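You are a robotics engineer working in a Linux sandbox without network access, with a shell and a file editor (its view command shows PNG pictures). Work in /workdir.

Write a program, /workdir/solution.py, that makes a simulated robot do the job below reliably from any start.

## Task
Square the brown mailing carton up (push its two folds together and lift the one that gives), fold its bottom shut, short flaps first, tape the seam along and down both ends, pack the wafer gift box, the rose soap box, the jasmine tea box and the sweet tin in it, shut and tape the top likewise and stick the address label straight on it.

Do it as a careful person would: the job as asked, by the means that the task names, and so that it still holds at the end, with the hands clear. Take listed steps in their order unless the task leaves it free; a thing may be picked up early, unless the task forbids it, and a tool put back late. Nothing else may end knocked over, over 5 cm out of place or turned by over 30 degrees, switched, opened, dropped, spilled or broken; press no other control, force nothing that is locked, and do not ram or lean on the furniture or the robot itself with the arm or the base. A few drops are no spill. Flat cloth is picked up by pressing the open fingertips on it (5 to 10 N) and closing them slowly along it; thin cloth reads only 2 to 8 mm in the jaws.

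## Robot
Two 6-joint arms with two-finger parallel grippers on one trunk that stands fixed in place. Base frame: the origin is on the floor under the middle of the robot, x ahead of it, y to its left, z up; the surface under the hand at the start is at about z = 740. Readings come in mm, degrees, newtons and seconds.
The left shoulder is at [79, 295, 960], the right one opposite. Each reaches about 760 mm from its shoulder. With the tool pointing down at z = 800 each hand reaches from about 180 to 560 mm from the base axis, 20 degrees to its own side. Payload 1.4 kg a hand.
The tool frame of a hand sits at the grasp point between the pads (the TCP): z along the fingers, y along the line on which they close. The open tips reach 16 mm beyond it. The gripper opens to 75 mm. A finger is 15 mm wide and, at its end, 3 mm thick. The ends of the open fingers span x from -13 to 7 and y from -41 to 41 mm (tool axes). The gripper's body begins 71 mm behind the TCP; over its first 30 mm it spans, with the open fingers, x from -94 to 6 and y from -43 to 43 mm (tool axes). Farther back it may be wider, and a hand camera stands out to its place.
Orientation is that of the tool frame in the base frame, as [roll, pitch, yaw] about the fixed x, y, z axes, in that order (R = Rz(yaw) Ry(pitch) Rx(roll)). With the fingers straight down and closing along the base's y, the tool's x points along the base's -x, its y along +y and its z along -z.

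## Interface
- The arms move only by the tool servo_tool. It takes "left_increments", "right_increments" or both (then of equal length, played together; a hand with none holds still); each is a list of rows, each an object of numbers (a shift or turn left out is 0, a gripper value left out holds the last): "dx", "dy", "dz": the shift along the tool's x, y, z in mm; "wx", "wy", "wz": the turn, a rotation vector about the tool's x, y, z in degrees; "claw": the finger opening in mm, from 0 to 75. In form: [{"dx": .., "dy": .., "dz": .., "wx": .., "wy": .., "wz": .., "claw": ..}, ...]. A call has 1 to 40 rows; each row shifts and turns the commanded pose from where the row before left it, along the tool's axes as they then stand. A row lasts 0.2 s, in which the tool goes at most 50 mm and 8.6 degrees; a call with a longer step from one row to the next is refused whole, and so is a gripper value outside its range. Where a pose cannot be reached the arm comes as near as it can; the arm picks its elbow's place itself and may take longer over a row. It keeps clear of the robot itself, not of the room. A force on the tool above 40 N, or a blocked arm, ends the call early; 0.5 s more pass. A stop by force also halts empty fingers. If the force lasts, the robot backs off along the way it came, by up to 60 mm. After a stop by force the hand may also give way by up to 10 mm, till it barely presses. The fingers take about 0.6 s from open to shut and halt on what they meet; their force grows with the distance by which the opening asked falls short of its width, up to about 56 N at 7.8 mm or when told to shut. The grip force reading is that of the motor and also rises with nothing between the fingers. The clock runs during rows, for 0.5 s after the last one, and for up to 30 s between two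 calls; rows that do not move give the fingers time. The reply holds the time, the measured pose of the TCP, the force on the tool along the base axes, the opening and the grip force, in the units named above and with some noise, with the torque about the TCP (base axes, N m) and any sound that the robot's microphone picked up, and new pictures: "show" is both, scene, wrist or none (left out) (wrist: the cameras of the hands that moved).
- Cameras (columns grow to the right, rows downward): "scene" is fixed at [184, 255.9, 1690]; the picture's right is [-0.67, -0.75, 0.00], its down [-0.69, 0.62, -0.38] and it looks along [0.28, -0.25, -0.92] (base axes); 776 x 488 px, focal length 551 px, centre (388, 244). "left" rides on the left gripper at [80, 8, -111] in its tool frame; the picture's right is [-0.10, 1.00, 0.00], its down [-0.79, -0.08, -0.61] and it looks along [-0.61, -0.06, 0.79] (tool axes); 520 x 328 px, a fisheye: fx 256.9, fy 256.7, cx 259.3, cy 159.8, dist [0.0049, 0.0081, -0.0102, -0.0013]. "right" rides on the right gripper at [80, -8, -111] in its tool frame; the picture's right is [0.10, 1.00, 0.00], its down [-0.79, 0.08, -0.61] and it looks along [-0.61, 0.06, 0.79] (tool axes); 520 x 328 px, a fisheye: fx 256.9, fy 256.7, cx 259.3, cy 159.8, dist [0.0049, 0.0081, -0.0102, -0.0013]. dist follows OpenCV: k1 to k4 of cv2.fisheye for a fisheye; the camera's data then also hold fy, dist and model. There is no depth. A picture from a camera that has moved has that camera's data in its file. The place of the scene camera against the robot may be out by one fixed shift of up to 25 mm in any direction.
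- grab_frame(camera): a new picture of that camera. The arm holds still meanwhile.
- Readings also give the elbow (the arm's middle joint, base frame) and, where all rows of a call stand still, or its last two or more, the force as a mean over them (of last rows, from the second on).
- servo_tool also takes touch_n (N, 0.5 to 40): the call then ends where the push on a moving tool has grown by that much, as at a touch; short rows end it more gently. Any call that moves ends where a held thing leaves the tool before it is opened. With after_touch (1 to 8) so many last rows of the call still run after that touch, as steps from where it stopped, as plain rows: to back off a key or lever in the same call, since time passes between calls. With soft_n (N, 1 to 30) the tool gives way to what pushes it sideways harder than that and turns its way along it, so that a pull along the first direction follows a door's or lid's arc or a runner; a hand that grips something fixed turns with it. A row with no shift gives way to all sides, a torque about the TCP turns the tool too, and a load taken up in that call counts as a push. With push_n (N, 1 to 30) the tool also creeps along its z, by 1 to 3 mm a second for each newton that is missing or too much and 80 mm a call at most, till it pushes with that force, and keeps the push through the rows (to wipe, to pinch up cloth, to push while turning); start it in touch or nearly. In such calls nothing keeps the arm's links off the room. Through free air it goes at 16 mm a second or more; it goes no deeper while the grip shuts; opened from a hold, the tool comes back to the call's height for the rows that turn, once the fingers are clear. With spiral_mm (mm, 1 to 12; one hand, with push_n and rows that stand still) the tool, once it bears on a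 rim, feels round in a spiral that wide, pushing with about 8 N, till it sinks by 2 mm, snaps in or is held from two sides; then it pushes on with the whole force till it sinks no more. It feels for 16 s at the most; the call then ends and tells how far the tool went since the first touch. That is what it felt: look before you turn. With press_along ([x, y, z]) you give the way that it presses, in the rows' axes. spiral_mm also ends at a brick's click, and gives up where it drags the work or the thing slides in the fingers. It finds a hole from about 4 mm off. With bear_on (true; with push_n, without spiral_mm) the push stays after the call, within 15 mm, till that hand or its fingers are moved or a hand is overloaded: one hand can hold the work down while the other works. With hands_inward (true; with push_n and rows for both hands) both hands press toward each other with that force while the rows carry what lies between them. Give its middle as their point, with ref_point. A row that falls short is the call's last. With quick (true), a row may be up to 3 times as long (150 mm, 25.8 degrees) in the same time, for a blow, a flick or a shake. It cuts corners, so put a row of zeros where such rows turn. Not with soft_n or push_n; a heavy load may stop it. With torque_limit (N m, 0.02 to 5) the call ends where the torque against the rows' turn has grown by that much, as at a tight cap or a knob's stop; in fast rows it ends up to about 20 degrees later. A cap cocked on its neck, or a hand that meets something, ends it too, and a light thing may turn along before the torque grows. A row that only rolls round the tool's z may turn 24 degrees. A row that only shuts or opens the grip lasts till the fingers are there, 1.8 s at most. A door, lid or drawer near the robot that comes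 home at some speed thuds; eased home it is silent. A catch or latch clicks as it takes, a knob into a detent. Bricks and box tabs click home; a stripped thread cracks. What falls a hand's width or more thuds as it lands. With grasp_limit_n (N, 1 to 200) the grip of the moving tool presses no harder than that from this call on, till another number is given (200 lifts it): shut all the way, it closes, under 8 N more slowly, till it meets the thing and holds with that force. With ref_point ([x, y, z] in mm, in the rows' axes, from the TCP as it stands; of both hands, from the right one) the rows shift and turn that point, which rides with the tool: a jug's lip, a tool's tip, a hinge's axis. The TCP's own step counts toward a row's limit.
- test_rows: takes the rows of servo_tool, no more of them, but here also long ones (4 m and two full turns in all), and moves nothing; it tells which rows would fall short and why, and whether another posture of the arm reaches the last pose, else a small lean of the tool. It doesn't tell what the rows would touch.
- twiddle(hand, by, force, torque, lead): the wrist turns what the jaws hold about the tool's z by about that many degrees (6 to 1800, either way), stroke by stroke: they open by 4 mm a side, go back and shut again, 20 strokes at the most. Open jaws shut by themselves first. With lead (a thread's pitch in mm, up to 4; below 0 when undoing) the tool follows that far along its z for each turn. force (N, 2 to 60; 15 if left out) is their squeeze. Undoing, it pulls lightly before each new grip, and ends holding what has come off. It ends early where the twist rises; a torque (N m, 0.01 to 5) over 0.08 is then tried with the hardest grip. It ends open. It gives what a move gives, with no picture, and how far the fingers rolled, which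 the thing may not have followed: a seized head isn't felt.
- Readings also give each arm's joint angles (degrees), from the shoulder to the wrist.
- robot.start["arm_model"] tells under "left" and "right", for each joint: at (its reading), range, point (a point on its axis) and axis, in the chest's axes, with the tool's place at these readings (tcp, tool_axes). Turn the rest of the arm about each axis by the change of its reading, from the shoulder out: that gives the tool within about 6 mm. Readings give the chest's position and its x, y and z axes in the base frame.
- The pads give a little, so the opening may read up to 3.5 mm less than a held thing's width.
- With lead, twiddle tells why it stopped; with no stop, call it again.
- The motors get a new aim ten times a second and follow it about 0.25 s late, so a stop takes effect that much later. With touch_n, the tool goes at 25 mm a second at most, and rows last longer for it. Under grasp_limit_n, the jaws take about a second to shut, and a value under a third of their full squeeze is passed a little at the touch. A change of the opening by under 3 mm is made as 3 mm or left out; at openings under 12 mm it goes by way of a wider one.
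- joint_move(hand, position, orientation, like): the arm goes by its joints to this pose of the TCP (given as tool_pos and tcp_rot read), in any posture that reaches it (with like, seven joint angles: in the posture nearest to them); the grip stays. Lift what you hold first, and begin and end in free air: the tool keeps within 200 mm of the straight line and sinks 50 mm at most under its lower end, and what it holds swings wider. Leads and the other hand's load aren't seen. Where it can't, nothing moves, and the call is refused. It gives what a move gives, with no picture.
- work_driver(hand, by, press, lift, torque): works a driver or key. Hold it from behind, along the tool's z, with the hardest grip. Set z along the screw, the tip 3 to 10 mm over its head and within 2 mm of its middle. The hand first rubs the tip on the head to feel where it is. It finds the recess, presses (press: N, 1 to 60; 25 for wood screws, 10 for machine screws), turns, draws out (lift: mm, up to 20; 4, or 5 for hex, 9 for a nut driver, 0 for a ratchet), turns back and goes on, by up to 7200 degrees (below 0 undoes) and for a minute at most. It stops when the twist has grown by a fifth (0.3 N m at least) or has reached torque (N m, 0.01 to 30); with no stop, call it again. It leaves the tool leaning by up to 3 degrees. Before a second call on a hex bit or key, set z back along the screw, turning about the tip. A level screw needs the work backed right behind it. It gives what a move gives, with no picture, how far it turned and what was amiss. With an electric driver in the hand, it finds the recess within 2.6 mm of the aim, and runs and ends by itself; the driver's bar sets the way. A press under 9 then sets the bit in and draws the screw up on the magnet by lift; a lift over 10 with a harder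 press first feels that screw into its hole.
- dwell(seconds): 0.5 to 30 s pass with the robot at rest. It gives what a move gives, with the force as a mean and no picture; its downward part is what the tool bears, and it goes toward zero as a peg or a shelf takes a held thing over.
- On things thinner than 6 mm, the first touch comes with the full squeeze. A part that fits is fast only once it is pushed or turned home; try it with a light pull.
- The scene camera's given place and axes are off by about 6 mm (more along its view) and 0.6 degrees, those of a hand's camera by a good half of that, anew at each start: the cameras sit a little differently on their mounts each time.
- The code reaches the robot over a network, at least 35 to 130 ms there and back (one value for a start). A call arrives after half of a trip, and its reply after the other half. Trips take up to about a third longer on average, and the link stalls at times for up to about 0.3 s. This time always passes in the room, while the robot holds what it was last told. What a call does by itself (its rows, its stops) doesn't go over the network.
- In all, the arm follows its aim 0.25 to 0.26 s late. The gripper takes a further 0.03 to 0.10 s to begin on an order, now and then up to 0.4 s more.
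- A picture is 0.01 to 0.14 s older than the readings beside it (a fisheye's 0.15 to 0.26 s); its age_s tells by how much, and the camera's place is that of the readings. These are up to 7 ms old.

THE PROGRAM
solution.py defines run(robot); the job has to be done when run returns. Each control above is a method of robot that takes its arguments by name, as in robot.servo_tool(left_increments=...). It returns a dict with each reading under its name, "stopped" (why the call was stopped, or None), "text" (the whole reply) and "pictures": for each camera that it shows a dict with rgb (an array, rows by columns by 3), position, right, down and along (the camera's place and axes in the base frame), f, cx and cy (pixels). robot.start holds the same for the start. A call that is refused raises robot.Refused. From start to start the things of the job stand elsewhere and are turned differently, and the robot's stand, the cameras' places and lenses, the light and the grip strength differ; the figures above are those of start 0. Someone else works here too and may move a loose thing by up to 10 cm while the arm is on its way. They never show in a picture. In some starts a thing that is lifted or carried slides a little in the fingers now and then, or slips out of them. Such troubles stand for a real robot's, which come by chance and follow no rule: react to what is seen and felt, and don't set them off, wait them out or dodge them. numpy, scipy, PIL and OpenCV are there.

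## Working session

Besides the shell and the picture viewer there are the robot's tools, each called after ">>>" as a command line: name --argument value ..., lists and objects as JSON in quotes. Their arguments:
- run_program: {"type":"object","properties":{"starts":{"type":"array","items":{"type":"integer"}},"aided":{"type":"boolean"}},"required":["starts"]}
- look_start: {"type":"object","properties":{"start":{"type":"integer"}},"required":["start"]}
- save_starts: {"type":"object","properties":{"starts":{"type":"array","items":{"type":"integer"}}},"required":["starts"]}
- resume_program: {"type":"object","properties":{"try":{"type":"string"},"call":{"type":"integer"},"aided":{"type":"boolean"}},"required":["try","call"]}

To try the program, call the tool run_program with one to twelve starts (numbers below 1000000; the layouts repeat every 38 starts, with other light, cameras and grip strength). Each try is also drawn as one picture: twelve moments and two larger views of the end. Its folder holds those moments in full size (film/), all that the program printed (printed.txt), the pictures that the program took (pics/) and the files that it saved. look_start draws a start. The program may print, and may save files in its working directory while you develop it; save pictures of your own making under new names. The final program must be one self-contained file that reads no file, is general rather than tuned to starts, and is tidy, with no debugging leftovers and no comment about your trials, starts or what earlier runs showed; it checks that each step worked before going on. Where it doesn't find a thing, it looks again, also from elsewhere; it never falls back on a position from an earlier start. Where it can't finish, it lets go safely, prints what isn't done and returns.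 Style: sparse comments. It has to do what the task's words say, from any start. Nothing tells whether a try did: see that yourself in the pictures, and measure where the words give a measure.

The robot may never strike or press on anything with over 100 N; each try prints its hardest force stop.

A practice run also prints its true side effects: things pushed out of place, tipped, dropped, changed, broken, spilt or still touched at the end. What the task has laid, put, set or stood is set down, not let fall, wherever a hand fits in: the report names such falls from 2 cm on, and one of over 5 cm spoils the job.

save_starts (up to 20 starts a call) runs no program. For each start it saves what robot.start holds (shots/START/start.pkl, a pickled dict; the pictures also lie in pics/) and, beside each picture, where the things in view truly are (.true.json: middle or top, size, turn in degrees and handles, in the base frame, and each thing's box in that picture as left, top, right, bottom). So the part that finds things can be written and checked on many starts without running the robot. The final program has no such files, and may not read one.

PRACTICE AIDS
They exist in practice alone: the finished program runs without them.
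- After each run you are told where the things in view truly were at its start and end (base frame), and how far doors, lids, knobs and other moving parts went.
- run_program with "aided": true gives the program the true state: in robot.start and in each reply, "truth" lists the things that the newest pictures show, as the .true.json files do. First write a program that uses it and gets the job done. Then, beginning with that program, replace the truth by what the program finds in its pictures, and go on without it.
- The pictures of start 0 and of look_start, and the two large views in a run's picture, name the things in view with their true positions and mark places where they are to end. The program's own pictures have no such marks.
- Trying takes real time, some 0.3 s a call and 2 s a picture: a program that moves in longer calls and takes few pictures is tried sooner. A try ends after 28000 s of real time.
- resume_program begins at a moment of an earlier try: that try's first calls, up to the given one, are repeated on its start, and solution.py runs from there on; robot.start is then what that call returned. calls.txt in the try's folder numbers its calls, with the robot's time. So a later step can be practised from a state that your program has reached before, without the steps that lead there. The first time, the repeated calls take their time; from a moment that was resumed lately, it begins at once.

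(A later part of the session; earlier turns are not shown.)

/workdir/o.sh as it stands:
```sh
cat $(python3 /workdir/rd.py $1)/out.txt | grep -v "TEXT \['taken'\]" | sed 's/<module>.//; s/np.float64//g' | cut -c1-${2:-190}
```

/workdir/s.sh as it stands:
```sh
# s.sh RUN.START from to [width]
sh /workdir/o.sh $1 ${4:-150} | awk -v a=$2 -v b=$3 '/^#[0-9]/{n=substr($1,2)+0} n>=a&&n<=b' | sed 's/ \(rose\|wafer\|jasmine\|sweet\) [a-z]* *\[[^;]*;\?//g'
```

```bash
cd /workdir && sh s.sh 084.164 78 146 140 | grep -vE "^   (gun|wafer|rose|jasmine|sweet|feeder)|let_go|park/" | uniq | cut -c1-125 | head -70
```

```text
#78 seal/fold_short l t 155.3 [399 -24 893] e [ 42 -36  37] F [ 4.2 -5.   6.5] op 28.9
#78 seal/fold_short r t 155.3 [ 442 -154  947] e [16 43 71] F [-9.4  3.6 23.9] op 32.7
#79 seal/fold_short l t 158.0 [ 388  -42 1028] e [ 6  8 -7] F [ 3.4 -3.3  1.6] op 29.6
#79 seal/fold_short r t 158.0 [ 416 -153 1030] e [ 1  2 -4] F [-0.3  1.  -0.7] op 30.0
=== 4 seal ['bottom'] round at call 79
    T bbf=-3 fbf=-1 ftf=-5 lw=87 rbf=32 rtf=-1 rw=87 c inside [439 -70 911] -69.0 ;
   carton [(795, 0.77, 126, 0), (795, 0.77, 126, 3), (698, 0.72, 126, 7)] [438 -76] 20 [-2 -4 93  0 78]
  
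   carton [(799, 0.78, 126, 0)] [438 -76] 20 [-2 -4 93  0 78]
   shift gun right  cost 0.1 [ 517 -558] -14 -> [ 520 -490] 45 z [ 0.2  0.  -1. ]
#85 hover/travel r t 169.0 [ 459 -562  840] e [-2  4 -3] F [-1.2  0.8 -0.7] op 74.9
    T lw=87 rbf=32 rtf=-1 rw=87 c inside [439 -70 911] -69.0 ; jasmine 
#88 bring/pick r t 170.3 [ 461 -564  813] e [ 0  2 -1] F [-1.6  1.4  0.3] op 55.9
#89 pick/settle r t 171.9 [ 461 -564  771] e [ 0  2 -1] F [-0.5  0.5 -0.1] op 55.9
#90 pick/settle r t 172.8 [ 460 -564  766] e [-1  3 -2] F [-0.9 -0.5  0.5] op 55.9
#91 pick/grip r t 174.0 [ 461 -565  766] e [-1  2 -2] F [ 2.6 -1.   1.1] op 21.7
#92 bring/pick r t 175.9 [ 462 -566  825] e [ 1  1 -8] F [ 7.7 -4.7 -4.4] op 21.7
#93 put/travel r t 178.3 [ 497 -541  830] e [ 0  2 -2] F [-4.4  2.2 -4.5] op 21.7
#94 put/settle r t 179.7 [ 498 -542  786] e [0 1 0] F [-0.4 -0.6 -4.5] op 21.7
#95 put/settle r t 180.7 [ 497 -540  780] e [ 0  0 -1] F [-0.3 -0.2 -3.5] op 21.7
#96 bring/put r t 182.3 [ 494 -540  767] e [-3  1  1] F [-3.1  0.2  1. ] op 21.7
#97 put/grip r t 183.7 [ 494 -540  767] e [-3  0  1] F [-0.1 -0.4 -0.1] op 55.9
#98 bring/put r t 185.0 [ 496 -540  830] e [ -2   3 -12] F [ 5.4 -3.1 -0.4] op 55.9
    T lw=87 rbf=32 rtf=-1 rw=87 c inside [439 -70 911] -69.0 ; jasmine 
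    T bbf=-3 fbf=-1 ftf=-5 lw=87 rbf=32 rtf=-1 rw=87 c inside [439 -70 911] -69.0 ;
   carton [(797, 0.78, 125, 0)] [438 -76] 20 [-1 -3 93  0 78]
   chose fold the long flaps 16.3 (66 0) (1, 0.0s)
#106 fold_long/travel l t 191.3 [464  91 990] e [  6   4 -10] F [ 1.  -0.5  0.8] op 50.2
    T bbf=-3 btf=8 bw=92 fbf=-1 lbf=94 ltf=1 lw=87 rbf=32 c inside [439 -70 911] -69.0 ;
   moved? -4580
#108 seal/fold_long l t 192.9 [479  48 972] e [ 4  4 -8] F [-2.3  1.1 -0.1] op 50.2
#109 fold_long/grip l t 194.1 [480  47 974] e [ 5  3 -7] F [-0.5 -0.2  0.3] op 2.7
#110 seal/fold_long l t 194.8 [480  47 974] e [ 5  3 -7] F [-0.7  0.4  0.4] op 2.7
#111 fold_long/travel r t 197.3 [ 399  -89 1027] e [-2  2 -4] F [-3.2 -3.1 -2.6] op 74.9
#112 seal/fold_long r t 199.1 [391 -91 921] e [1 4 2] F [-0.7  0.6  2.2] op 74.9
#113 seal/fold_long l t 202.2 [448  32 987] e [31 -9 68] F [-0.1  7.2 18.6] op 15.2
#114 seal/fold_long r t 203.6 [ 402  -89 1024] e [ 1  2 -7] F [-0.6 -1.1 -1.8] op 74.9
#115 fold_long/travel r t 207.0 [ 355  -84 1029] e [ 0  1 -2] F [1.4 0.4 0.5] op 49.8
#116 seal/fold_long r t 208.2 [359 -82 989] e [4 3 3] F [ 1.3 -0.2  2.7] op 49.8
#117 seal/fold_long r t 209.6 [366 -79 988] e [-1  2 -2] F [-2.8 -0.5 -0.6] op 29.6
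#118 fold_long/push_flat l t 211.2 [422   0 988] e [29 -1 49] F [ 0.   5.2 10.6] op 13.7
#118 fold_long/push_flat r t 211.2 [408 -66 986] e [-14  -2  -4] F [-5.9 -2.9 -2.2] op 29.6
   near flap 57 8 0 -32
#119 fold_long/push_flat l t 212.8 [430   9 987] e [  6 -20  40] F [-2.7  2.1  9.5] op 13.7
#119 fold_long/push_flat r t 212.8 [416 -72 934] e [10  2 10] F [-3.4 -2.   3.7] op 29.6
   near flap 92 5 0 -20
#120 fold_long/push_flat l t 214.0 [431  11 981] e [  6 -20  37] F [-2.1  1.9  9.8] op 15.2
#120 fold_long/push_flat r t 214.0 [413 -73 929] e [20 14 31] F [-0.9  0.8  7.5] op 29.6
#121 fold_long/push_flat l t 215.2 [426  10 974] e [  6 -18  39] F [-3.3  3.9 10.3] op 19.4
#121 fold_long/push_flat r t 215.2 [405 -78 922] e [19 12 25] F [-2.1 -0.9  6. ] op 13.7
    T bbf=4 bw=87 fbf=-1 ftf=10 lbf=103 ltf=1 lw=92 rbf=33 rw=92 c inside [ 401 -121  917] -67.0 ; rose soa
#123 seal/fold_long l t 217.6 [417  10 961] e [ 63 -29  80] F [ 1.1  1.5 11.3] op 33.1
#124 seal/fold_long l t 221.2 [432  18 959] e [ 75 -36  90] F [-0.3  2.6 16.2] op 42.2
    T bbf=-2 bw=92 fbf=-1 ftf=0 lbf=107 ltf=1 lw=87 rbf=33 rw=87 c inside [ 420 -108  909] -63.0 ; rose soa
   shifted -25.44433637222111
#126 seal/fold_long r t 222.5 [384 -74 949] e [ 0  0 -2] F [ 2.6 -0.7  0.7] op 13.7
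#127 seal/fold_long r t 225.5 [414 -95 898] e [1 5 5] F [ 0.6 -0.1  1.5] op 25.5
   proud -10.478006582299088
    T bbf=-1 btf=7 bw=92 fbf=-1 lbf=113 ltf=1 lw=87 rbf=35 rw=87 c inside [ 410 -119  911] -66.0 ; rose soa
#129 seal/fold_long l t 230.0 [344  46 859] e [ 3  5 -2] F [ 0.5 -0.1  0.6] op 36.1
#130 seal/fold_long r t 232.6 [ 503 -132  997] e [61 11 -5] F [-3.6  0.9 -0.5] op 25.5
    T bbf=-1 bw=92 fbf=-1 ftf=0 lbf=92 ltf=1 lw=87 rbf=32 rw=87 c inside [ 428 -106  911] -65.0 ; rose soa 
=== TROUBLE in seal: the long flaps are not down [fold_long] at call 131 (no readings)
   chose back off -4.6 T(500,-148,1007,-52) (5, 0.0s)
   chose back off 42.4 T(339,53,957,118) (1, 0.0s)
=== 4 seal ['bottom'] round at call 138
    T bbf=-2 bw=92 fbf=-1 ftf=1 lbf=85 lw=88 rbf=27 rtf=0 rw=88 c inside [ 358 -373  940] -133.0 ; rose soa
    T bbf=-2 btf=7 bw=92 fbf=-1 ftf=1 lbf=85 lw=88 rbf=27 rw=88 c inside [ 358 -373  940] -133.0 ; rose soa
   carton [(117, 0.18, 56, 2), (79, 0.13, 79, 5), (76, 0.14, 76, 6)] [ 392 -262] 81 [-1  2  5 -5  4]
   carton [(144, 0.25, 91, 2), (139, 0.26, 94, 4), (105, 0.2, 95, 4)] [ 402 -355] -52 [  7   5   0 -12 -13]
```

```bash
cd /workdir && wc -l src/*.py && cat src/job.py
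```

```text
   181 src/arms.py
   203 src/base.py
   304 src/bench.py
   222 src/cam.py
   461 src/carton.py
   111 src/dbg.py
   184 src/eyes.py
    56 src/job.py
   139 src/label.py
    74 src/pack.py
   108 src/room.py
   142 src/shapes.py
   153 src/tape.py
    51 src/truth.py
     1 src/x.py
  2390 total


# ---------------------------------------------------------------- the job

class Job(Labeller):
    """Each step looks first, and gives True once nothing is left for it to do."""

    def make_room(self):
        def cost(T):
            later = self.gun_cost(T) if name == "gun" else self.good_cost(name, T)
            return worry(self.out_of_way(name, T), 0) + np.minimum(later, 0.6)

        self.find_spot()
        self.find_flat_spot()
        for name in LIES:
            if name not in self.eyes.places or self.out_of_way(name, self.eyes.places[name]) < -2:
                self.bring(name, cost)
        self.slide_flat()
        return True

    def change_sides(self):
        return self.turn(heading(self.packing_spot()) + 180)

    def clear_off(self):
        self.park(*HANDS)
        return True

    def steps(self):
        packing = [("packing the " + name, self.pack, name) for name in GOODS]
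        return [("finding the things", self.survey), ("making room", self.make_room),
                ("squaring the carton up", self.square_up), ("standing it on end", self.stand_up, "bottom"),
                ("shutting and taping its bottom", self.seal, "bottom"),
                ("turning it over", self.tip_over), ("standing it on its bottom", self.stand_up, "top"),
                *packing[:2], ("turning it round", self.change_sides), *packing[2:],
                ("shutting and taping its top", self.seal, "top"), ("sticking the label on", self.label),
                ("putting the tape gun back", self.return_gun), ("taking the hands away", self.clear_off)]

    def finish(self, what, step, *args):
        for _ in range(14):
            try:
                if step(*args):
                    return True
            except (Trouble, self.robot.Refused, ValueError) as trouble:
                print("While %s: %s." % (what, trouble))
                self.let_go()
        return False


def run(robot):
    job = Job(robot)
    steps = job.steps()
    while steps and job.finish(*steps[0]):
        del steps[0]
    if steps:
        job.let_go()
        print("Not done: %s." % ", ".join(step[0] for step in steps))
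```

```bash
cd /workdir && cat src/carton.py
```

```text
# ---------------------------------------------------------------- making up the carton

WORK_YAW = 20
LOOSE = (8, 10, 10, 10, 10)
FOLDS = ((0, 0, 0, 0), (0, 85, 0, 85), (0, 85, 0, 0), (0, 0, 0, 85), (35, 88, 0, 88), (0, 88, 45, 88), (45, 88, 45, 88))
FLAT_MIDDLE = vec(0, -HALF_W, 0)


def shut_carton(end):
    """It is given better odds, since a tape's edges look like those of half-open flaps."""
    shape = carton_shape(end, (90,) * 4, (2, 6, 1, 6, 1))
    shape.odds = 1.6
    return shape


class Folder(Bench):
    """Erects the carton, folds its flaps and turns it."""

    flat_spot = doubted = None

    def find_spot(self):
        """A place within good reach of both hands where the carton can be turned round."""
        circle = rz(np.arange(0, 360, 15))[:, :, 0]

        def rate(p):
            room = min(self.elbow_room(p[None], "flat carton", *LIES) - 135, self.eyes.on_table(p + 90 * circle))
            stretch = max(norm(p[:2] - (60, 300)) - 545, 0)
            crowd = sum(self.room.gap(p[None], 135, self.room.solids.keys() - {name}) < 0 for name in GOODS)
            return np.interp(room, (-100, 0, 12, 35), (-400, 0, 12, 19)) - 3 * crowd - 0.12 * norm((p[:2] - (410, -50)) * (1, 0.6)) - 0.2 * stretch

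        x, y, _ = max(vec(*product(range(330, 500, 10), range(-260, 80, 10), [TABLE])), key=rate)
        self.spot = placed(x, y, np.interp(y, (-150, -80), (0, WORK_YAW)))

    def find_flat_spot(self):
        """A place for the flat carton where both hands get at its folds. The way there is kept free."""
        F = self.eyes.places["flat carton"]
        things = {name: self.footprint(name, T) for name, T in self.eyes.places.items() if name != "flat carton"}

        def needed(G):
            return [block(G, (-30, -325, -50), (100, 210, 50))] + [
                block(blend(F, G, s), (-127, -255, -50), (127, 105, 50)) for s in (0.5, 1)]

        def cost(G):
            blocks = needed(G)
            gaps = {name: min(block_gap(b, points).min() for b in blocks) for name, points in things.items()}
            overhang = -self.eyes.on_table(apply(G, [(-75, 125, 0), (-75, -275, 0)]))
            overlap = max(0, overhang, 5 - gaps["feeder"], 5 - gaps.get("leaflet", 5))
            return (norm((apply(G, FLAT_MIDDLE) - (405, -70, TABLE)) * (1, 0.6, 1)) + 3 * abs(heading(G))
                    + 30 * sum(gaps[name] < 0 for name in GOODS) + 20 * overlap)

        grid = product(range(315, 481, 15), range(-310, 31, 20), (0, -8, 8, -16))
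        self.flat_spot = min((placed(*p) @ pose(-FLAT_MIDDLE) for p in grid), key=cost)
        if cost(F) < cost(self.flat_spot) + 45:
            self.flat_spot = F
        behind_carton = block(pose(self.spot[:3, 3]), (0, -65, -50), (180, 55, 50))
        self.reserved = needed(self.flat_spot) + [behind_carton]

    def slide_flat(self):
        """Drags the flat carton to its place under the fingertips."""
        arms = self.arms

        def paths(option):
            x, (y, spread), leans = option
            ways = {}
            for h, lean in zip(HANDS, leans):
                T = blend(F, self.flat_spot, np.linspace(0, 1, 6)) @ tips(FLAT_MIDDLE + (x, y + spread * SIDE[h], 10), down(0, lean, -20 * SIDE[h]))
                way = (T[-1] - T[0])[:3, 3]
                way /= max(norm(way), 10)
                ways[h] = np.array([raised(T[0], 45), raised(T[0], 6), pressing(h, T[0], -5 * UP),
                                    *(pressing(h, shifted(P, 7 * way), 2.5 * way - 5 * UP) for P in T),
                                    pressing(h, T[-1], -4 * UP), raised(T[-1], 45)])
            return ways

        for _ in range(4):
            self.park(*HANDS)
            F = self.look("flat carton")
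            if near(F @ pose(FLAT_MIDDLE), self.flat_spot @ pose(FLAT_MIDDLE), 12, 4):
                return
            ways = paths(choose(product((0, 40, 80, -40, 105), ((0, 95), (60, 95), (-60, 95), (90, 70)), ((8, 8), (25, 25), (18, -5))),
                                lambda o: arms.ease_both(paths(o), ("table", "flat carton"), 0), "slide the carton"))
            for h in HANDS:
                arms.travel(h, ways[h][0], claw=0)
            for part in (np.s_[1:3], np.s_[3:-2], np.s_[-2:]):
                arms.move({h: ways[h][part] for h in HANDS}, speed=60, rest=1)
            self.note("flat carton", self.flat_spot)
        self.park(*HANDS)
        self.look("flat carton")

    def packing_spot(self):
        """The work spot, with the carton's long side facing the right shoulder."""
        x, y = self.spot[:2, 3]
        return placed(x, y, atan(y + 300, x - 60) - 3)

    def carton(self, *shapes):
        """Looks at the carton with the hands out of the way."""
        self.note("carton", self.eyes.places["carton"], *shapes)
        self.park(*HANDS)
        return self.look("carton")

    def confirm(self):
        """Makes sure that the carton is still there when the hands arrive. A full look since the last doubt overrules this one."""
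        S = self.eyes.places["carton"]
        if self.eyes.carton_moved() and (self.doubted is None or not near(S, self.doubted, 8, 4)):
            self.doubted = S
            raise Trouble("the carton is not where it was")

    def let_go(self):
        """Leaves room for flaps that spring up."""
        if "carton" in self.eyes.places and self.eyes.shapes["carton"].angles[1] > 70:
            self.room.solids["carton"] += carton_shape(self.eyes.shapes["carton"].end, FOLDS[-1]).blocks(self.eyes.places["carton"])
        super().let_go()

    def flaps(self, end):
        """How far the far, left, near and right flaps are folded in."""
        shape = self.eyes.shapes["carton"]
        self.carton(shape, shut_carton(end), *(carton_shape(end, a, LOOSE, shape.angles[0]) for a in FOLDS))
        return self.eyes.shapes["carton"].angles[1:]

    def square_up(self):
        """The carton only gives if the fingertips push level with its creases, so the jaws are opened to suit."""
        arms = self.arms
        fold = {LEFT: HALF_L, RIGHT: -HALF_L - 2 * HALF_W}
        crease = {LEFT: 3.5, RIGHT: 8.0}
        level = dict.fromkeys(HANDS, 0.0)
        slide = np.clip(self.flat_spot[1, 3] + 230, 0, 70)

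        def opening(h, style):
            return max(crease[h] / sin(style[1]) - 6, 0)

        def finger(h, style, inward, z=0, angle=0):
            (x, roll, lean), r, late = style, opening(h, style) / 2 + 3, max(angle - 30, 0) / 60
            inward, roll = inward + SIDE[h] * slide * late, roll + (38 - roll) * late
            if h == RIGHT:
                inward, z = inward + 2 * HALF_W * (1 - cos(angle)), z + 2 * HALF_W * sin(angle) - angle / 6
            elif late:
                z += 4
            at = (x, fold[h] - SIDE[h] * (inward - r * cos(roll)), level[h] + z + r * sin(roll))
            return F @ tips(at, down(0, lean * late, -SIDE[h] * roll))

        def pushing(h, inward, angle, force):
            T = finger(h, style[h], inward, 0, angle)
            return pressing(h, T, -SIDE[h] * force * F[:3, 1] - 2 * UP * (angle <= 30 * (h == LEFT)))

        def rate(h, style):
            poses = [finger(h, style, -14), finger(h, style, 5), finger(h, style, 0, 0, 90)]
            room = arms.ease(h, poses, ("table", "flat carton"), opening(h, style), other=False)
            return min(room, 8) - 0.1 * abs(style[1] - 22) - 0.05 * abs(style[2])

        def styles(x):
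            return {h: max(product([x], (16, 22, 30), (0, 15, -15)), key=lambda s: rate(h, s)) for h in HANDS}

        def span():
            return (arms.at(LEFT) - arms.at(RIGHT))[:3, 3] @ F[:3, 1]

        if "carton" in self.eyes.places:
            return True
        for _ in range(4):
            F = planned = self.eyes.places["flat carton"]
            style = choose(map(styles, (0, 15, -15, 30, -30)), lambda s: min(rate(h, s[h]) for h in HANDS), "get at the folds", 4)
            for h in HANDS:
                arms.travel(h, finger(h, style[h], -14, 60), claw=opening(h, style[h]), rest=1)
            F = self.look("flat carton")
            if near(F, planned, 15, 5) and all(near(arms.aim[h], finger(h, style[h], -14, 60), 40, 10) for h in HANDS):
                break
        arms.move({h: [finger(h, style[h], -14, z) for z in (50, 12)] for h in HANDS})
        arms.move({h: pressing(h, finger(h, style[h], -14, -2), -3 * UP) for h in HANDS}, speed=40, rest=1)
        level = {h: (arms.at(h) - finger(h, style[h], 0))[2, 3] for h in HANDS}
        arms.move({h: [pushing(h, 0, 0, 0), pushing(h, 10, 0, 2)] for h in HANDS}, speed=40, rest=1)
        flat = span()
        arms.move({h: [pushing(h, 5, a, n) for a, n in ((10, 5), (22, 9), (30, 13))] for h in HANDS}, speed=70, rest=1)
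        print('level', level, 'gave', flat - span())
        if flat - span() < 21:
            arms.move({h: [pushing(h, 0, 0, 0), finger(h, style[h], -14, 60)] for h in HANDS}, speed=70)
            raise Trouble("the carton did not give")
        arms.move({h: [pushing(h, 3, a, n) for a, n in ((45, 8), (60, 5), (75, 4), (90, 3))] for h in HANDS}, speed=70)
        self.forget("flat carton")
        self.reserved = []
        self.note("carton", F @ pose((0, -slide, 0)), carton_shape("lying"))
        self.break_creases(style[RIGHT][0], style[RIGHT][2], level[RIGHT])

    def break_creases(self, x, lean, level):
        """Presses the opened carton over the other way, so that it springs back to square."""
        arms, F = self.arms, self.eyes.places["carton"]

        def corner(angle, force, above=0):
            roll = np.interp(angle, (90, 135), (35, 14))
            y = -HALF_L - 2 * HALF_W * cos(angle) + 38 - 24 * cos(roll)
            z = level + 2 * BOARD + 2 * HALF_W * sin(angle) - 22 * sin(roll) + above
            return pressing(RIGHT, F @ tips((x, y, z), down(0, lean, roll)), force * (0.25 * sin(angle) ** 4 * F[:3, 1] - UP))

        arms.go(RIGHT, corner(88, 0, 8), claw=44, speed=60, rest=1)
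        arms.go(RIGHT, [corner(90, 5), corner(94, 11)], speed=60)
        arms.go(LEFT, shifted(arms.at(LEFT), F[:3, :3] @ vec(0, 45, 50)), speed=80)
        self.note("carton", F, carton_shape("lying", shear=10))
        self.park(LEFT)
        arms.go(RIGHT, [corner(a, n) for a, n in ((108, 11), (122, 10), (135, 9))], speed=70, rest=20)
        arms.go(RIGHT, [corner(a, n) for a, n in ((128, 5), (115, 4), (100, 2), (90, 0))] + [corner(85, 0, 45)], speed=90)
        self.note("carton", F, carton_shape("lying", leeway=(15, 1, 1, 1, 1)))

    def stand_up(self, end):
        """Takes the lying carton by its upper near flap, and stands it on its far end at the work spot."""
        arms, F = self.arms, self.carton()
        lying, standing = self.eyes.shapes["carton"], carton_shape(end, leeway=(15, 3, 3, 3, 3))
        if lying.end == end:
            return True
        heel = vec(RIM[end] - WALL / 2, 0, 0)
        spot = self.spot if end == "bottom" else self.packing_spot()
        upright = spot @ pose((-OUT_W, 0, 0), ry(90)) @ pose(-heel)
        shear = lying.angles[0]

        def pinch(body, bend, slant, y, out=0):
            z = vec(cos(slant), sin(slant), 0)
            hinge = body @ pose((-WALL / 2, y + 2 * HALF_W * sin(shear), 2 * HALF_W * cos(shear) + 1.5 * BOARD), ry(bend))
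            return hinge @ pose((-58 - out, 0, 0), axes(z, np.sign(slant) * np.cross(z, UP)))

        def path(steep, slant, y):
            first, last = pinch(F, steep, slant, y), pinch(upright, 0, slant, y)
            poses = []
            for s, lift in zip((0, 0.15, 0.3, 0.5, 0.7, 0.85, 1), (15, 15, 20, 30, 35, 35, 35)):
                bend = max(steep - 90 * s, 3)
                yaw = s * wrap(heading(spot) - heading(F))
                T = pinch(F @ pose(UP * lift, rz(yaw)) @ about(heel, ry(90 * s)), bend, slant, y)
                T[:2, 3] = blend(first, last, s)[:2, 3]
                poses.append(T)
            return poses + [last]

        def entry(steep, slant, y):
            T = pose(pinch(F, 0, slant, y)[:3, 3], pinch(F, steep, slant, y)[:3, :3])
            return [shifted(T, F[:3, :3] @ vec(x, 0, z)) for x, z in ((-40, 70), (-40, 16), (-3, 12))]

        def leave(steep, slant, y):
            return pose(pinch(upright, -2, slant, y, 42)[:3, 3], pinch(upright, -30, slant, y)[:3, :3])

        def rate(option):
            y, steep, slant, hand = option
            way = steep, -SIDE[hand] * slant, y
            return arms.ease(hand, entry(*way) + path(*way) + [leave(*way)], ("carton",), 60, other=False)

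        y, steep, slant, hand = choose(product((0, -20, 20), (25, 35, 45), (45, 32, 58), (RIGHT, LEFT)), rate, "stand the carton up", 4)
        way = steep, -SIDE[hand] * slant, y
        self.make_way(hand, entry(*way) + path(*way))
        arms.travel(hand, entry(*way)[0], claw=60)
        self.confirm()
        arms.go(hand, entry(*way)[1:], speed=70)
        if not 0.8 < arms.grip(hand, 0) < 9:
            arms.go(hand, entry(*way)[::-1], claw=60, speed=70)
            raise Trouble("the flap is not in the fingers")
        self.note("carton", F, lying, standing)
        arms.go(hand, path(*way)[:-1], speed=120, turn=25)
        arms.go(hand, path(*way)[-1], speed=40, rest=1)
        arms.grip(hand, 55)
        arms.go(hand, leave(*way), speed=120)
        self.note("carton", spot, standing, lying)

    def fold_short(self, end):
        """Both hands pinch the short flaps to square the carton, then push them far enough in that they stay level."""
        arms, S = self.arms, self.eyes.places["carton"]
        hinge, deepest = RIM[end] - BOARD, 148 if end == "bottom" else 140
        shear = self.eyes.shapes["carton"].angles[0]

        def finger(h, lean, angle, opening, frame=self.spot, shear=0):
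            roll, r = np.interp(angle, (0, 45), (0, 20)), 50
            out = BOARD / 2 + np.interp(opening, (0, 8), (0, BOARD / 2))
            at = (-28, SIDE[h] * (HALF_L - r * sin(angle) + out * cos(angle)) - 28 * sin(shear), hinge + r * cos(angle) + out * sin(angle))
            return frame @ tips(at, down(shear, lean, -SIDE[h] * roll)) @ pose((0, -SIDE[h] * opening / 2, 0))

        def folding(h, angle, force):
            return pressing(h, finger(h, lean, angle, 30), force * (self.spot[:3, :3] @ vec(0, -SIDE[h] * cos(angle), -sin(angle))))

        def above(h, lean):
            return raised(finger(h, lean + 20 * (end == "bottom"), 0, 0, S, shear), 44)

        def rate(lean):
            return arms.ease_both({h: np.array([above(h, lean)] + [finger(h, lean, a, 30) for a in (0, 30, 60, 90, deepest)])
                                   for h in HANDS}, ("carton",), 30)

        lean = choose((10, 15, 20, 25, 30, 0), rate, "fold the short flaps")
        for h in (RIGHT, LEFT):
            arms.travel(h, above(h, lean), claw=70)
        self.confirm()
        arms.move({h: finger(h, lean, 0, 0, S, shear) for h in HANDS}, speed=100)
        arms.move(dict(arms.aim), claw=0)
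        arms.move({h: finger(h, lean, 0, 0) for h in HANDS}, speed=70, rest=1)
        self.note("carton", self.spot, carton_shape(end, (0, 85, 0, 85), LOOSE))
        arms.move({h: finger(h, lean, 0, 20) for h in HANDS}, claw=30, rest=2)
        stages = (8, 4), (18, 8), (35, 9), (60, 8), (90, 7), (115, 7), (135, 7), (deepest, 7)
        arms.move({h: [folding(h, *stage) for stage in stages] for h in HANDS}, speed=50, rest=40)
        arms.move({h: [finger(h, lean, 100, 30), raised(finger(h, lean + 20, 60, 30), 80)] for h in HANDS}, speed=120)

    def fold_long(self, end):
        """The long flaps jam on short ones that stand proud, so the right hand keeps those down till the left one
        has turned the far flap well over them. The left hand then steadies the carton, and ends holding both flaps."""
        arms, S = self.arms, self.eyes.places["carton"]
        far, close = (min(a, 58) * (a > 10) for a in self.eyes.shapes["carton"].angles[1::2])
        along = {LEFT: 85, RIGHT: 35}

        def finger(h, angle, roll, opening, r=54, inward=0, downward=0, lean=50):
            x, z = HALF_W - r * sin(angle) + BOARD * cos(angle), RIM[end] + r * cos(angle) + BOARD * sin(angle)
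            T = S @ pose((SIDE[h] * x, along[h], z), ry(-roll)) @ tips((-SIDE[h] * opening / 2, 0, 6), down(-90 * SIDE[h], lean))
            return pressing(h, T, S[:3, :3] @ vec(-SIDE[h] * inward, -SIDE[h] * 0.3 * inward, -downward))

        def folding(h, angle, roll, opening, r, force=9):
            return finger(h, angle, roll, opening, r, force * cos(angle), force * sin(angle))

        def twisting(lean, angle, inward=0, downward=4.5):
            T = finger(LEFT, angle, angle, BOARD, 52, inward, 0, lean)
            return pressing(LEFT, T, -downward * UP, apply(inv(T) @ S, (0, 60, RIM[end])))

        def astride(h, opening, force):
            T = shifted(finger(h, 90, 0, opening, HALF_W - opening / 2), -15 * S[:3, 1])
            return [raised(T, 16), pressing(h, T, -force * UP)]

        def pushing(lean, far, aim, force, lag=0, opening=30):
            r, way = np.interp(aim, (30, 50, 90), (54, 50, 42)), aim - 0.6 * lag
            return {LEFT: twisting(lean, far, force * cos(way), 1.5),
                    RIGHT: finger(RIGHT, aim, 15, opening, r, force * cos(way), force * sin(way))}

        def push_flat(angle):
            """A flap that stalls is caught on a short flap or on the left finger; the far flap goes down or up to free it."""
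            force, lag, stalls = 8.5 - angle / 12, 0, 0
            while angle < 68:
                aim, last = min(angle + 25, 90), angle
                arms.move(pushing(lean, 60 if stalls % 2 and angle < 42 else 46, aim, force, lag), speed=70, turn=25)
                angle = max(atan(tip(RIGHT, 17)[0] - shift() + HALF_W, tip(RIGHT, 17)[2]) + 6, 0)
                print('   near flap', int(angle), round(force), stalls, int(shift()))
                force, lag = min(force + 0.1 * (aim - angle), 13), np.clip(aim - angle, 0, 25)
                stalls += angle < last + 8
                if stalls > 4:
                    raise Trouble("the long flaps jam")
            for far, opening in ((50, 30), (60, 14)):
                arms.move(pushing(lean, far, 90, 10, 0, opening), claw={RIGHT: opening}, speed=70, turn=25)

        def holding(roll):
            return S @ tips([(-32, 0, RIM[end] + 100), (-46, 0, RIM[end] - 14)], down(0, vec(25, 14), roll))

        def rate(option):
            lean, roll = option
            stages = [{LEFT: np.array([twisting(lean, a, 0, 0) for a in (0, 45)]), RIGHT: holding(roll)}]
            return min(arms.ease_both(poses, ("carton",), 30) for poses in stages + [pushing(lean, 55, a, 8) for a in (25, 60, 90)])

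        def tip(h, y=0):
            return apply(inv(S) @ arms.at(h), (-2, y, 16)) - RIM[end] * UP

        def shift():
            return tip(LEFT)[0] + 57 * arms.at(LEFT)[2, 1] - HALF_W

        lean, roll = choose(product((66, 62, 57, 52), (0, 5)), rate, "fold the long flaps", 2)
        pinch, hold = twisting(lean, far, 0, 0), holding(roll)
        arms.travel(LEFT, pinch @ pose(-50 * UP), claw=50 - far / 4)
        self.confirm()
        arms.go(LEFT, pinch, speed=80)
        if not 0.8 < arms.grip(LEFT, 0) < 9:
            raise Trouble("the flap is not in the fingers")
        if max(far, close) < 35:
            arms.go(LEFT, twisting(lean, 0, 0, 0), speed=60, turn=25)
            arms.travel(RIGHT, hold[0], claw=75)
            arms.go(RIGHT, hold[1], speed=120)
            arms.go(LEFT, [twisting(lean, a) for a in (5, 20, 33, 45)], speed=60, turn=25)
            arms.go(RIGHT, hold[0], speed=150)
        else:
            arms.go(LEFT, twisting(lean, 45, 0, 1), speed=60, turn=25)
        arms.travel(RIGHT, raised(finger(RIGHT, 0, 15, BOARD), 45), claw=50)
        arms.go(RIGHT, finger(RIGHT, 0, 15, BOARD), speed=100)
        arms.go(RIGHT, [finger(RIGHT, a, 15, 30) for a in (0, close)], claw=30, speed=30)
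        push_flat(close)
        offset = shift() - tip(RIGHT)[0]
        pic('scene')
        arms.go(LEFT, [folding(LEFT, 62, 50, 32, 54, 7), folding(LEFT, 71, 20, 32, 53, 10)], claw=32, speed=80)
        arms.go(LEFT, [folding(LEFT, 78, 0, 42, 53, 12), folding(LEFT, 88, 0, 42, 53, 13)], claw=42, speed=60, rest=10)
        pic('scene')
        print('   shifted', tip(RIGHT)[0] + offset)
        S, level = S @ pose((np.clip(tip(RIGHT)[0] + offset, -20, 10), 0, 0)), tip(RIGHT, 9)[2]
        arms.go(RIGHT, raised(finger(RIGHT, 90, 15, 14, 42), 14), speed=100)
        arms.go(RIGHT, astride(RIGHT, 26, 12), claw=26, speed=80, rest=5)
        proud = tip(RIGHT)[2] - level
        print('   proud', proud)
        pic('scene')
        arms.go(LEFT, [raised(finger(LEFT, 90, 0, 42), 8), *astride(LEFT, 36, 14)], claw=36, speed=80, rest=3)
        away = astride(RIGHT, 26, 0)[0]
        arms.go(RIGHT, [away, shifted(away, S[:3, :3] @ vec(0, -70, 50))], speed=100)
        pic('scene')
        self.note("carton", S, shut_carton(end))
        if abs(tip(LEFT)[2] - 7) > 13 or proud > 7:
            raise Trouble("the long flaps are not down")

    def squeeze(self, middles, leans, half, force, roll, wide=0, hover=70):
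        """Both hands' paths for pressing on opposite walls while the middle between them moves."""
        paths = {}
        for h in HANDS:
            def finger(k, out=0):
                return middles[k] @ tips((0, SIDE[h] * (half + 3 + out), 0), down(0, leans[h][k], -SIDE[h] * roll))

            pressed = [pressing(h, finger(k), -SIDE[h] * force * T[:3, 1]) for k, T in enumerate(middles)]
            paths[h] = np.array([raised(finger(0, 20 + wide), hover), finger(0, 20 + wide), finger(0, 3), *pressed,
                                 finger(-1, 20), raised(finger(-1, 30), 25)])
        return paths

    def carry(self, paths):
        for h in HANDS:
            self.arms.travel(h, paths[h][0], claw=0)
        self.confirm()
        self.arms.move({h: p[1] for h, p in paths.items()}, speed=120)
        self.arms.move({h: p[2:-2] for h, p in paths.items()}, speed=70, turn=30, rest=1)
        self.arms.move({h: p[-2:] for h, p in paths.items()}, speed=120)

    def turn(self, yaw):
        """Turns the carton at the work spot till it heads that way. A squeeze sets it square to the fingers."""
        for _ in range(8):
            S, shape = self.carton(), self.eyes.shapes["carton"]
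            height = min(RIM[shape.end] - 30, 135)
            roll, hover = (22, 70) if shape.angles[1] > 70 else (35, 115)
            wanted = wrap(yaw - heading(S) - 30) + 30
            if abs(wanted) < 12 and near(S, self.spot, 35, 360):
                self.note("carton", S @ pose(R=rz(180 * (cos(yaw) < 0))))
                return True

            def stroke(option):
                _, line, first, last, half, lean = option
                lines = np.linspace(first, last, 8)
                middles = pose(np.linspace(S[:3, 3], self.spot[:3, 3], 8) + height * UP, rz(lines))
                leans = {h: lean[h == RIGHT] - 0.45 * SIDE[h] * lines for h in HANDS}
                return self.squeeze(middles, leans, half, 7, roll, (half + 25) / cos(first - line) - half - 25, hover)

            options = set()
            for quarter, limit, lean in product(range(4), (46, 40, 34, 28, 18), ((8, 8), (15, 25), (25, 15), (30, 38))):
                line = wrap(heading(S) + 90 * quarter)
                first, last = np.clip((line, line + wanted), -limit, limit)
                miss = abs(line + wanted - last)
                if abs(first - line) < (36 if quarter % 2 else 28) and miss < max(abs(wanted) - 10, 8):
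                    options.add((miss + 0.1 * abs(line) + sum(lean), line, first, last, OUT_W if quarter % 2 else OUT_L, lean))
            option = choose(sorted(options), lambda o: self.arms.ease_both(stroke(o), ("carton",), 0), "turn the carton", 3)
            self.carry(stroke(option))
            self.note("carton", pose(self.spot[:3, 3], rz(option[3] - option[1]) @ S[:3, :3]))
        raise Trouble("the carton will not turn")

    def tip_over(self):
        """Lifts the carton by the near top corners of its ends, so that it swings, and lays it on its far side."""
        self.carton()
        if self.eyes.shapes["carton"].end != "bottom":
            return True
        self.turn(WORK_YAW)
        S = self.eyes.places["carton"]
        outcomes = carton_shape("tipped"), carton_shape("top"), shut_carton("bottom")
        pivot, edge = vec(-56, 0, 146), vec(OUT_W, 0, 0)
        tilts, lifts = vec(0, 8, 20, 35, 50, 62, 75, 90), (0, 3, 6, 10, 10, 2, 0, 0)

        def swing(option):
            leans, yaw, back = option
            goal = pose(self.spot[:3, 3], rz(yaw)) @ pose((-back, 0, 0))
            middles = [blend(S, goal, min(tilt / 50, 1)) @ pose(apply(about(edge, ry(tilt)), pivot) + lift * UP)
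                       for tilt, lift in zip(tilts, lifts)]
            leans = dict.fromkeys(HANDS, np.interp(tilts, (0, 50, 90), leans))
            return self.squeeze(middles, leans, OUT_L, 9, 28), goal @ pose((OUT_W + HALF_TUBE, 0, 0))

        paths, lying = swing(choose(product(((30, -10, 0), (25, 0, 10), (20, 10, 20)), (15, 0, -15, -30), (170,)),
                                    lambda o: self.arms.ease_both(swing(o)[0], ("carton",), 0), "turn the carton over"))
        self.note("carton", S, *outcomes[::-1])
        self.carry(paths)
        self.note("carton", lying, *outcomes)
```

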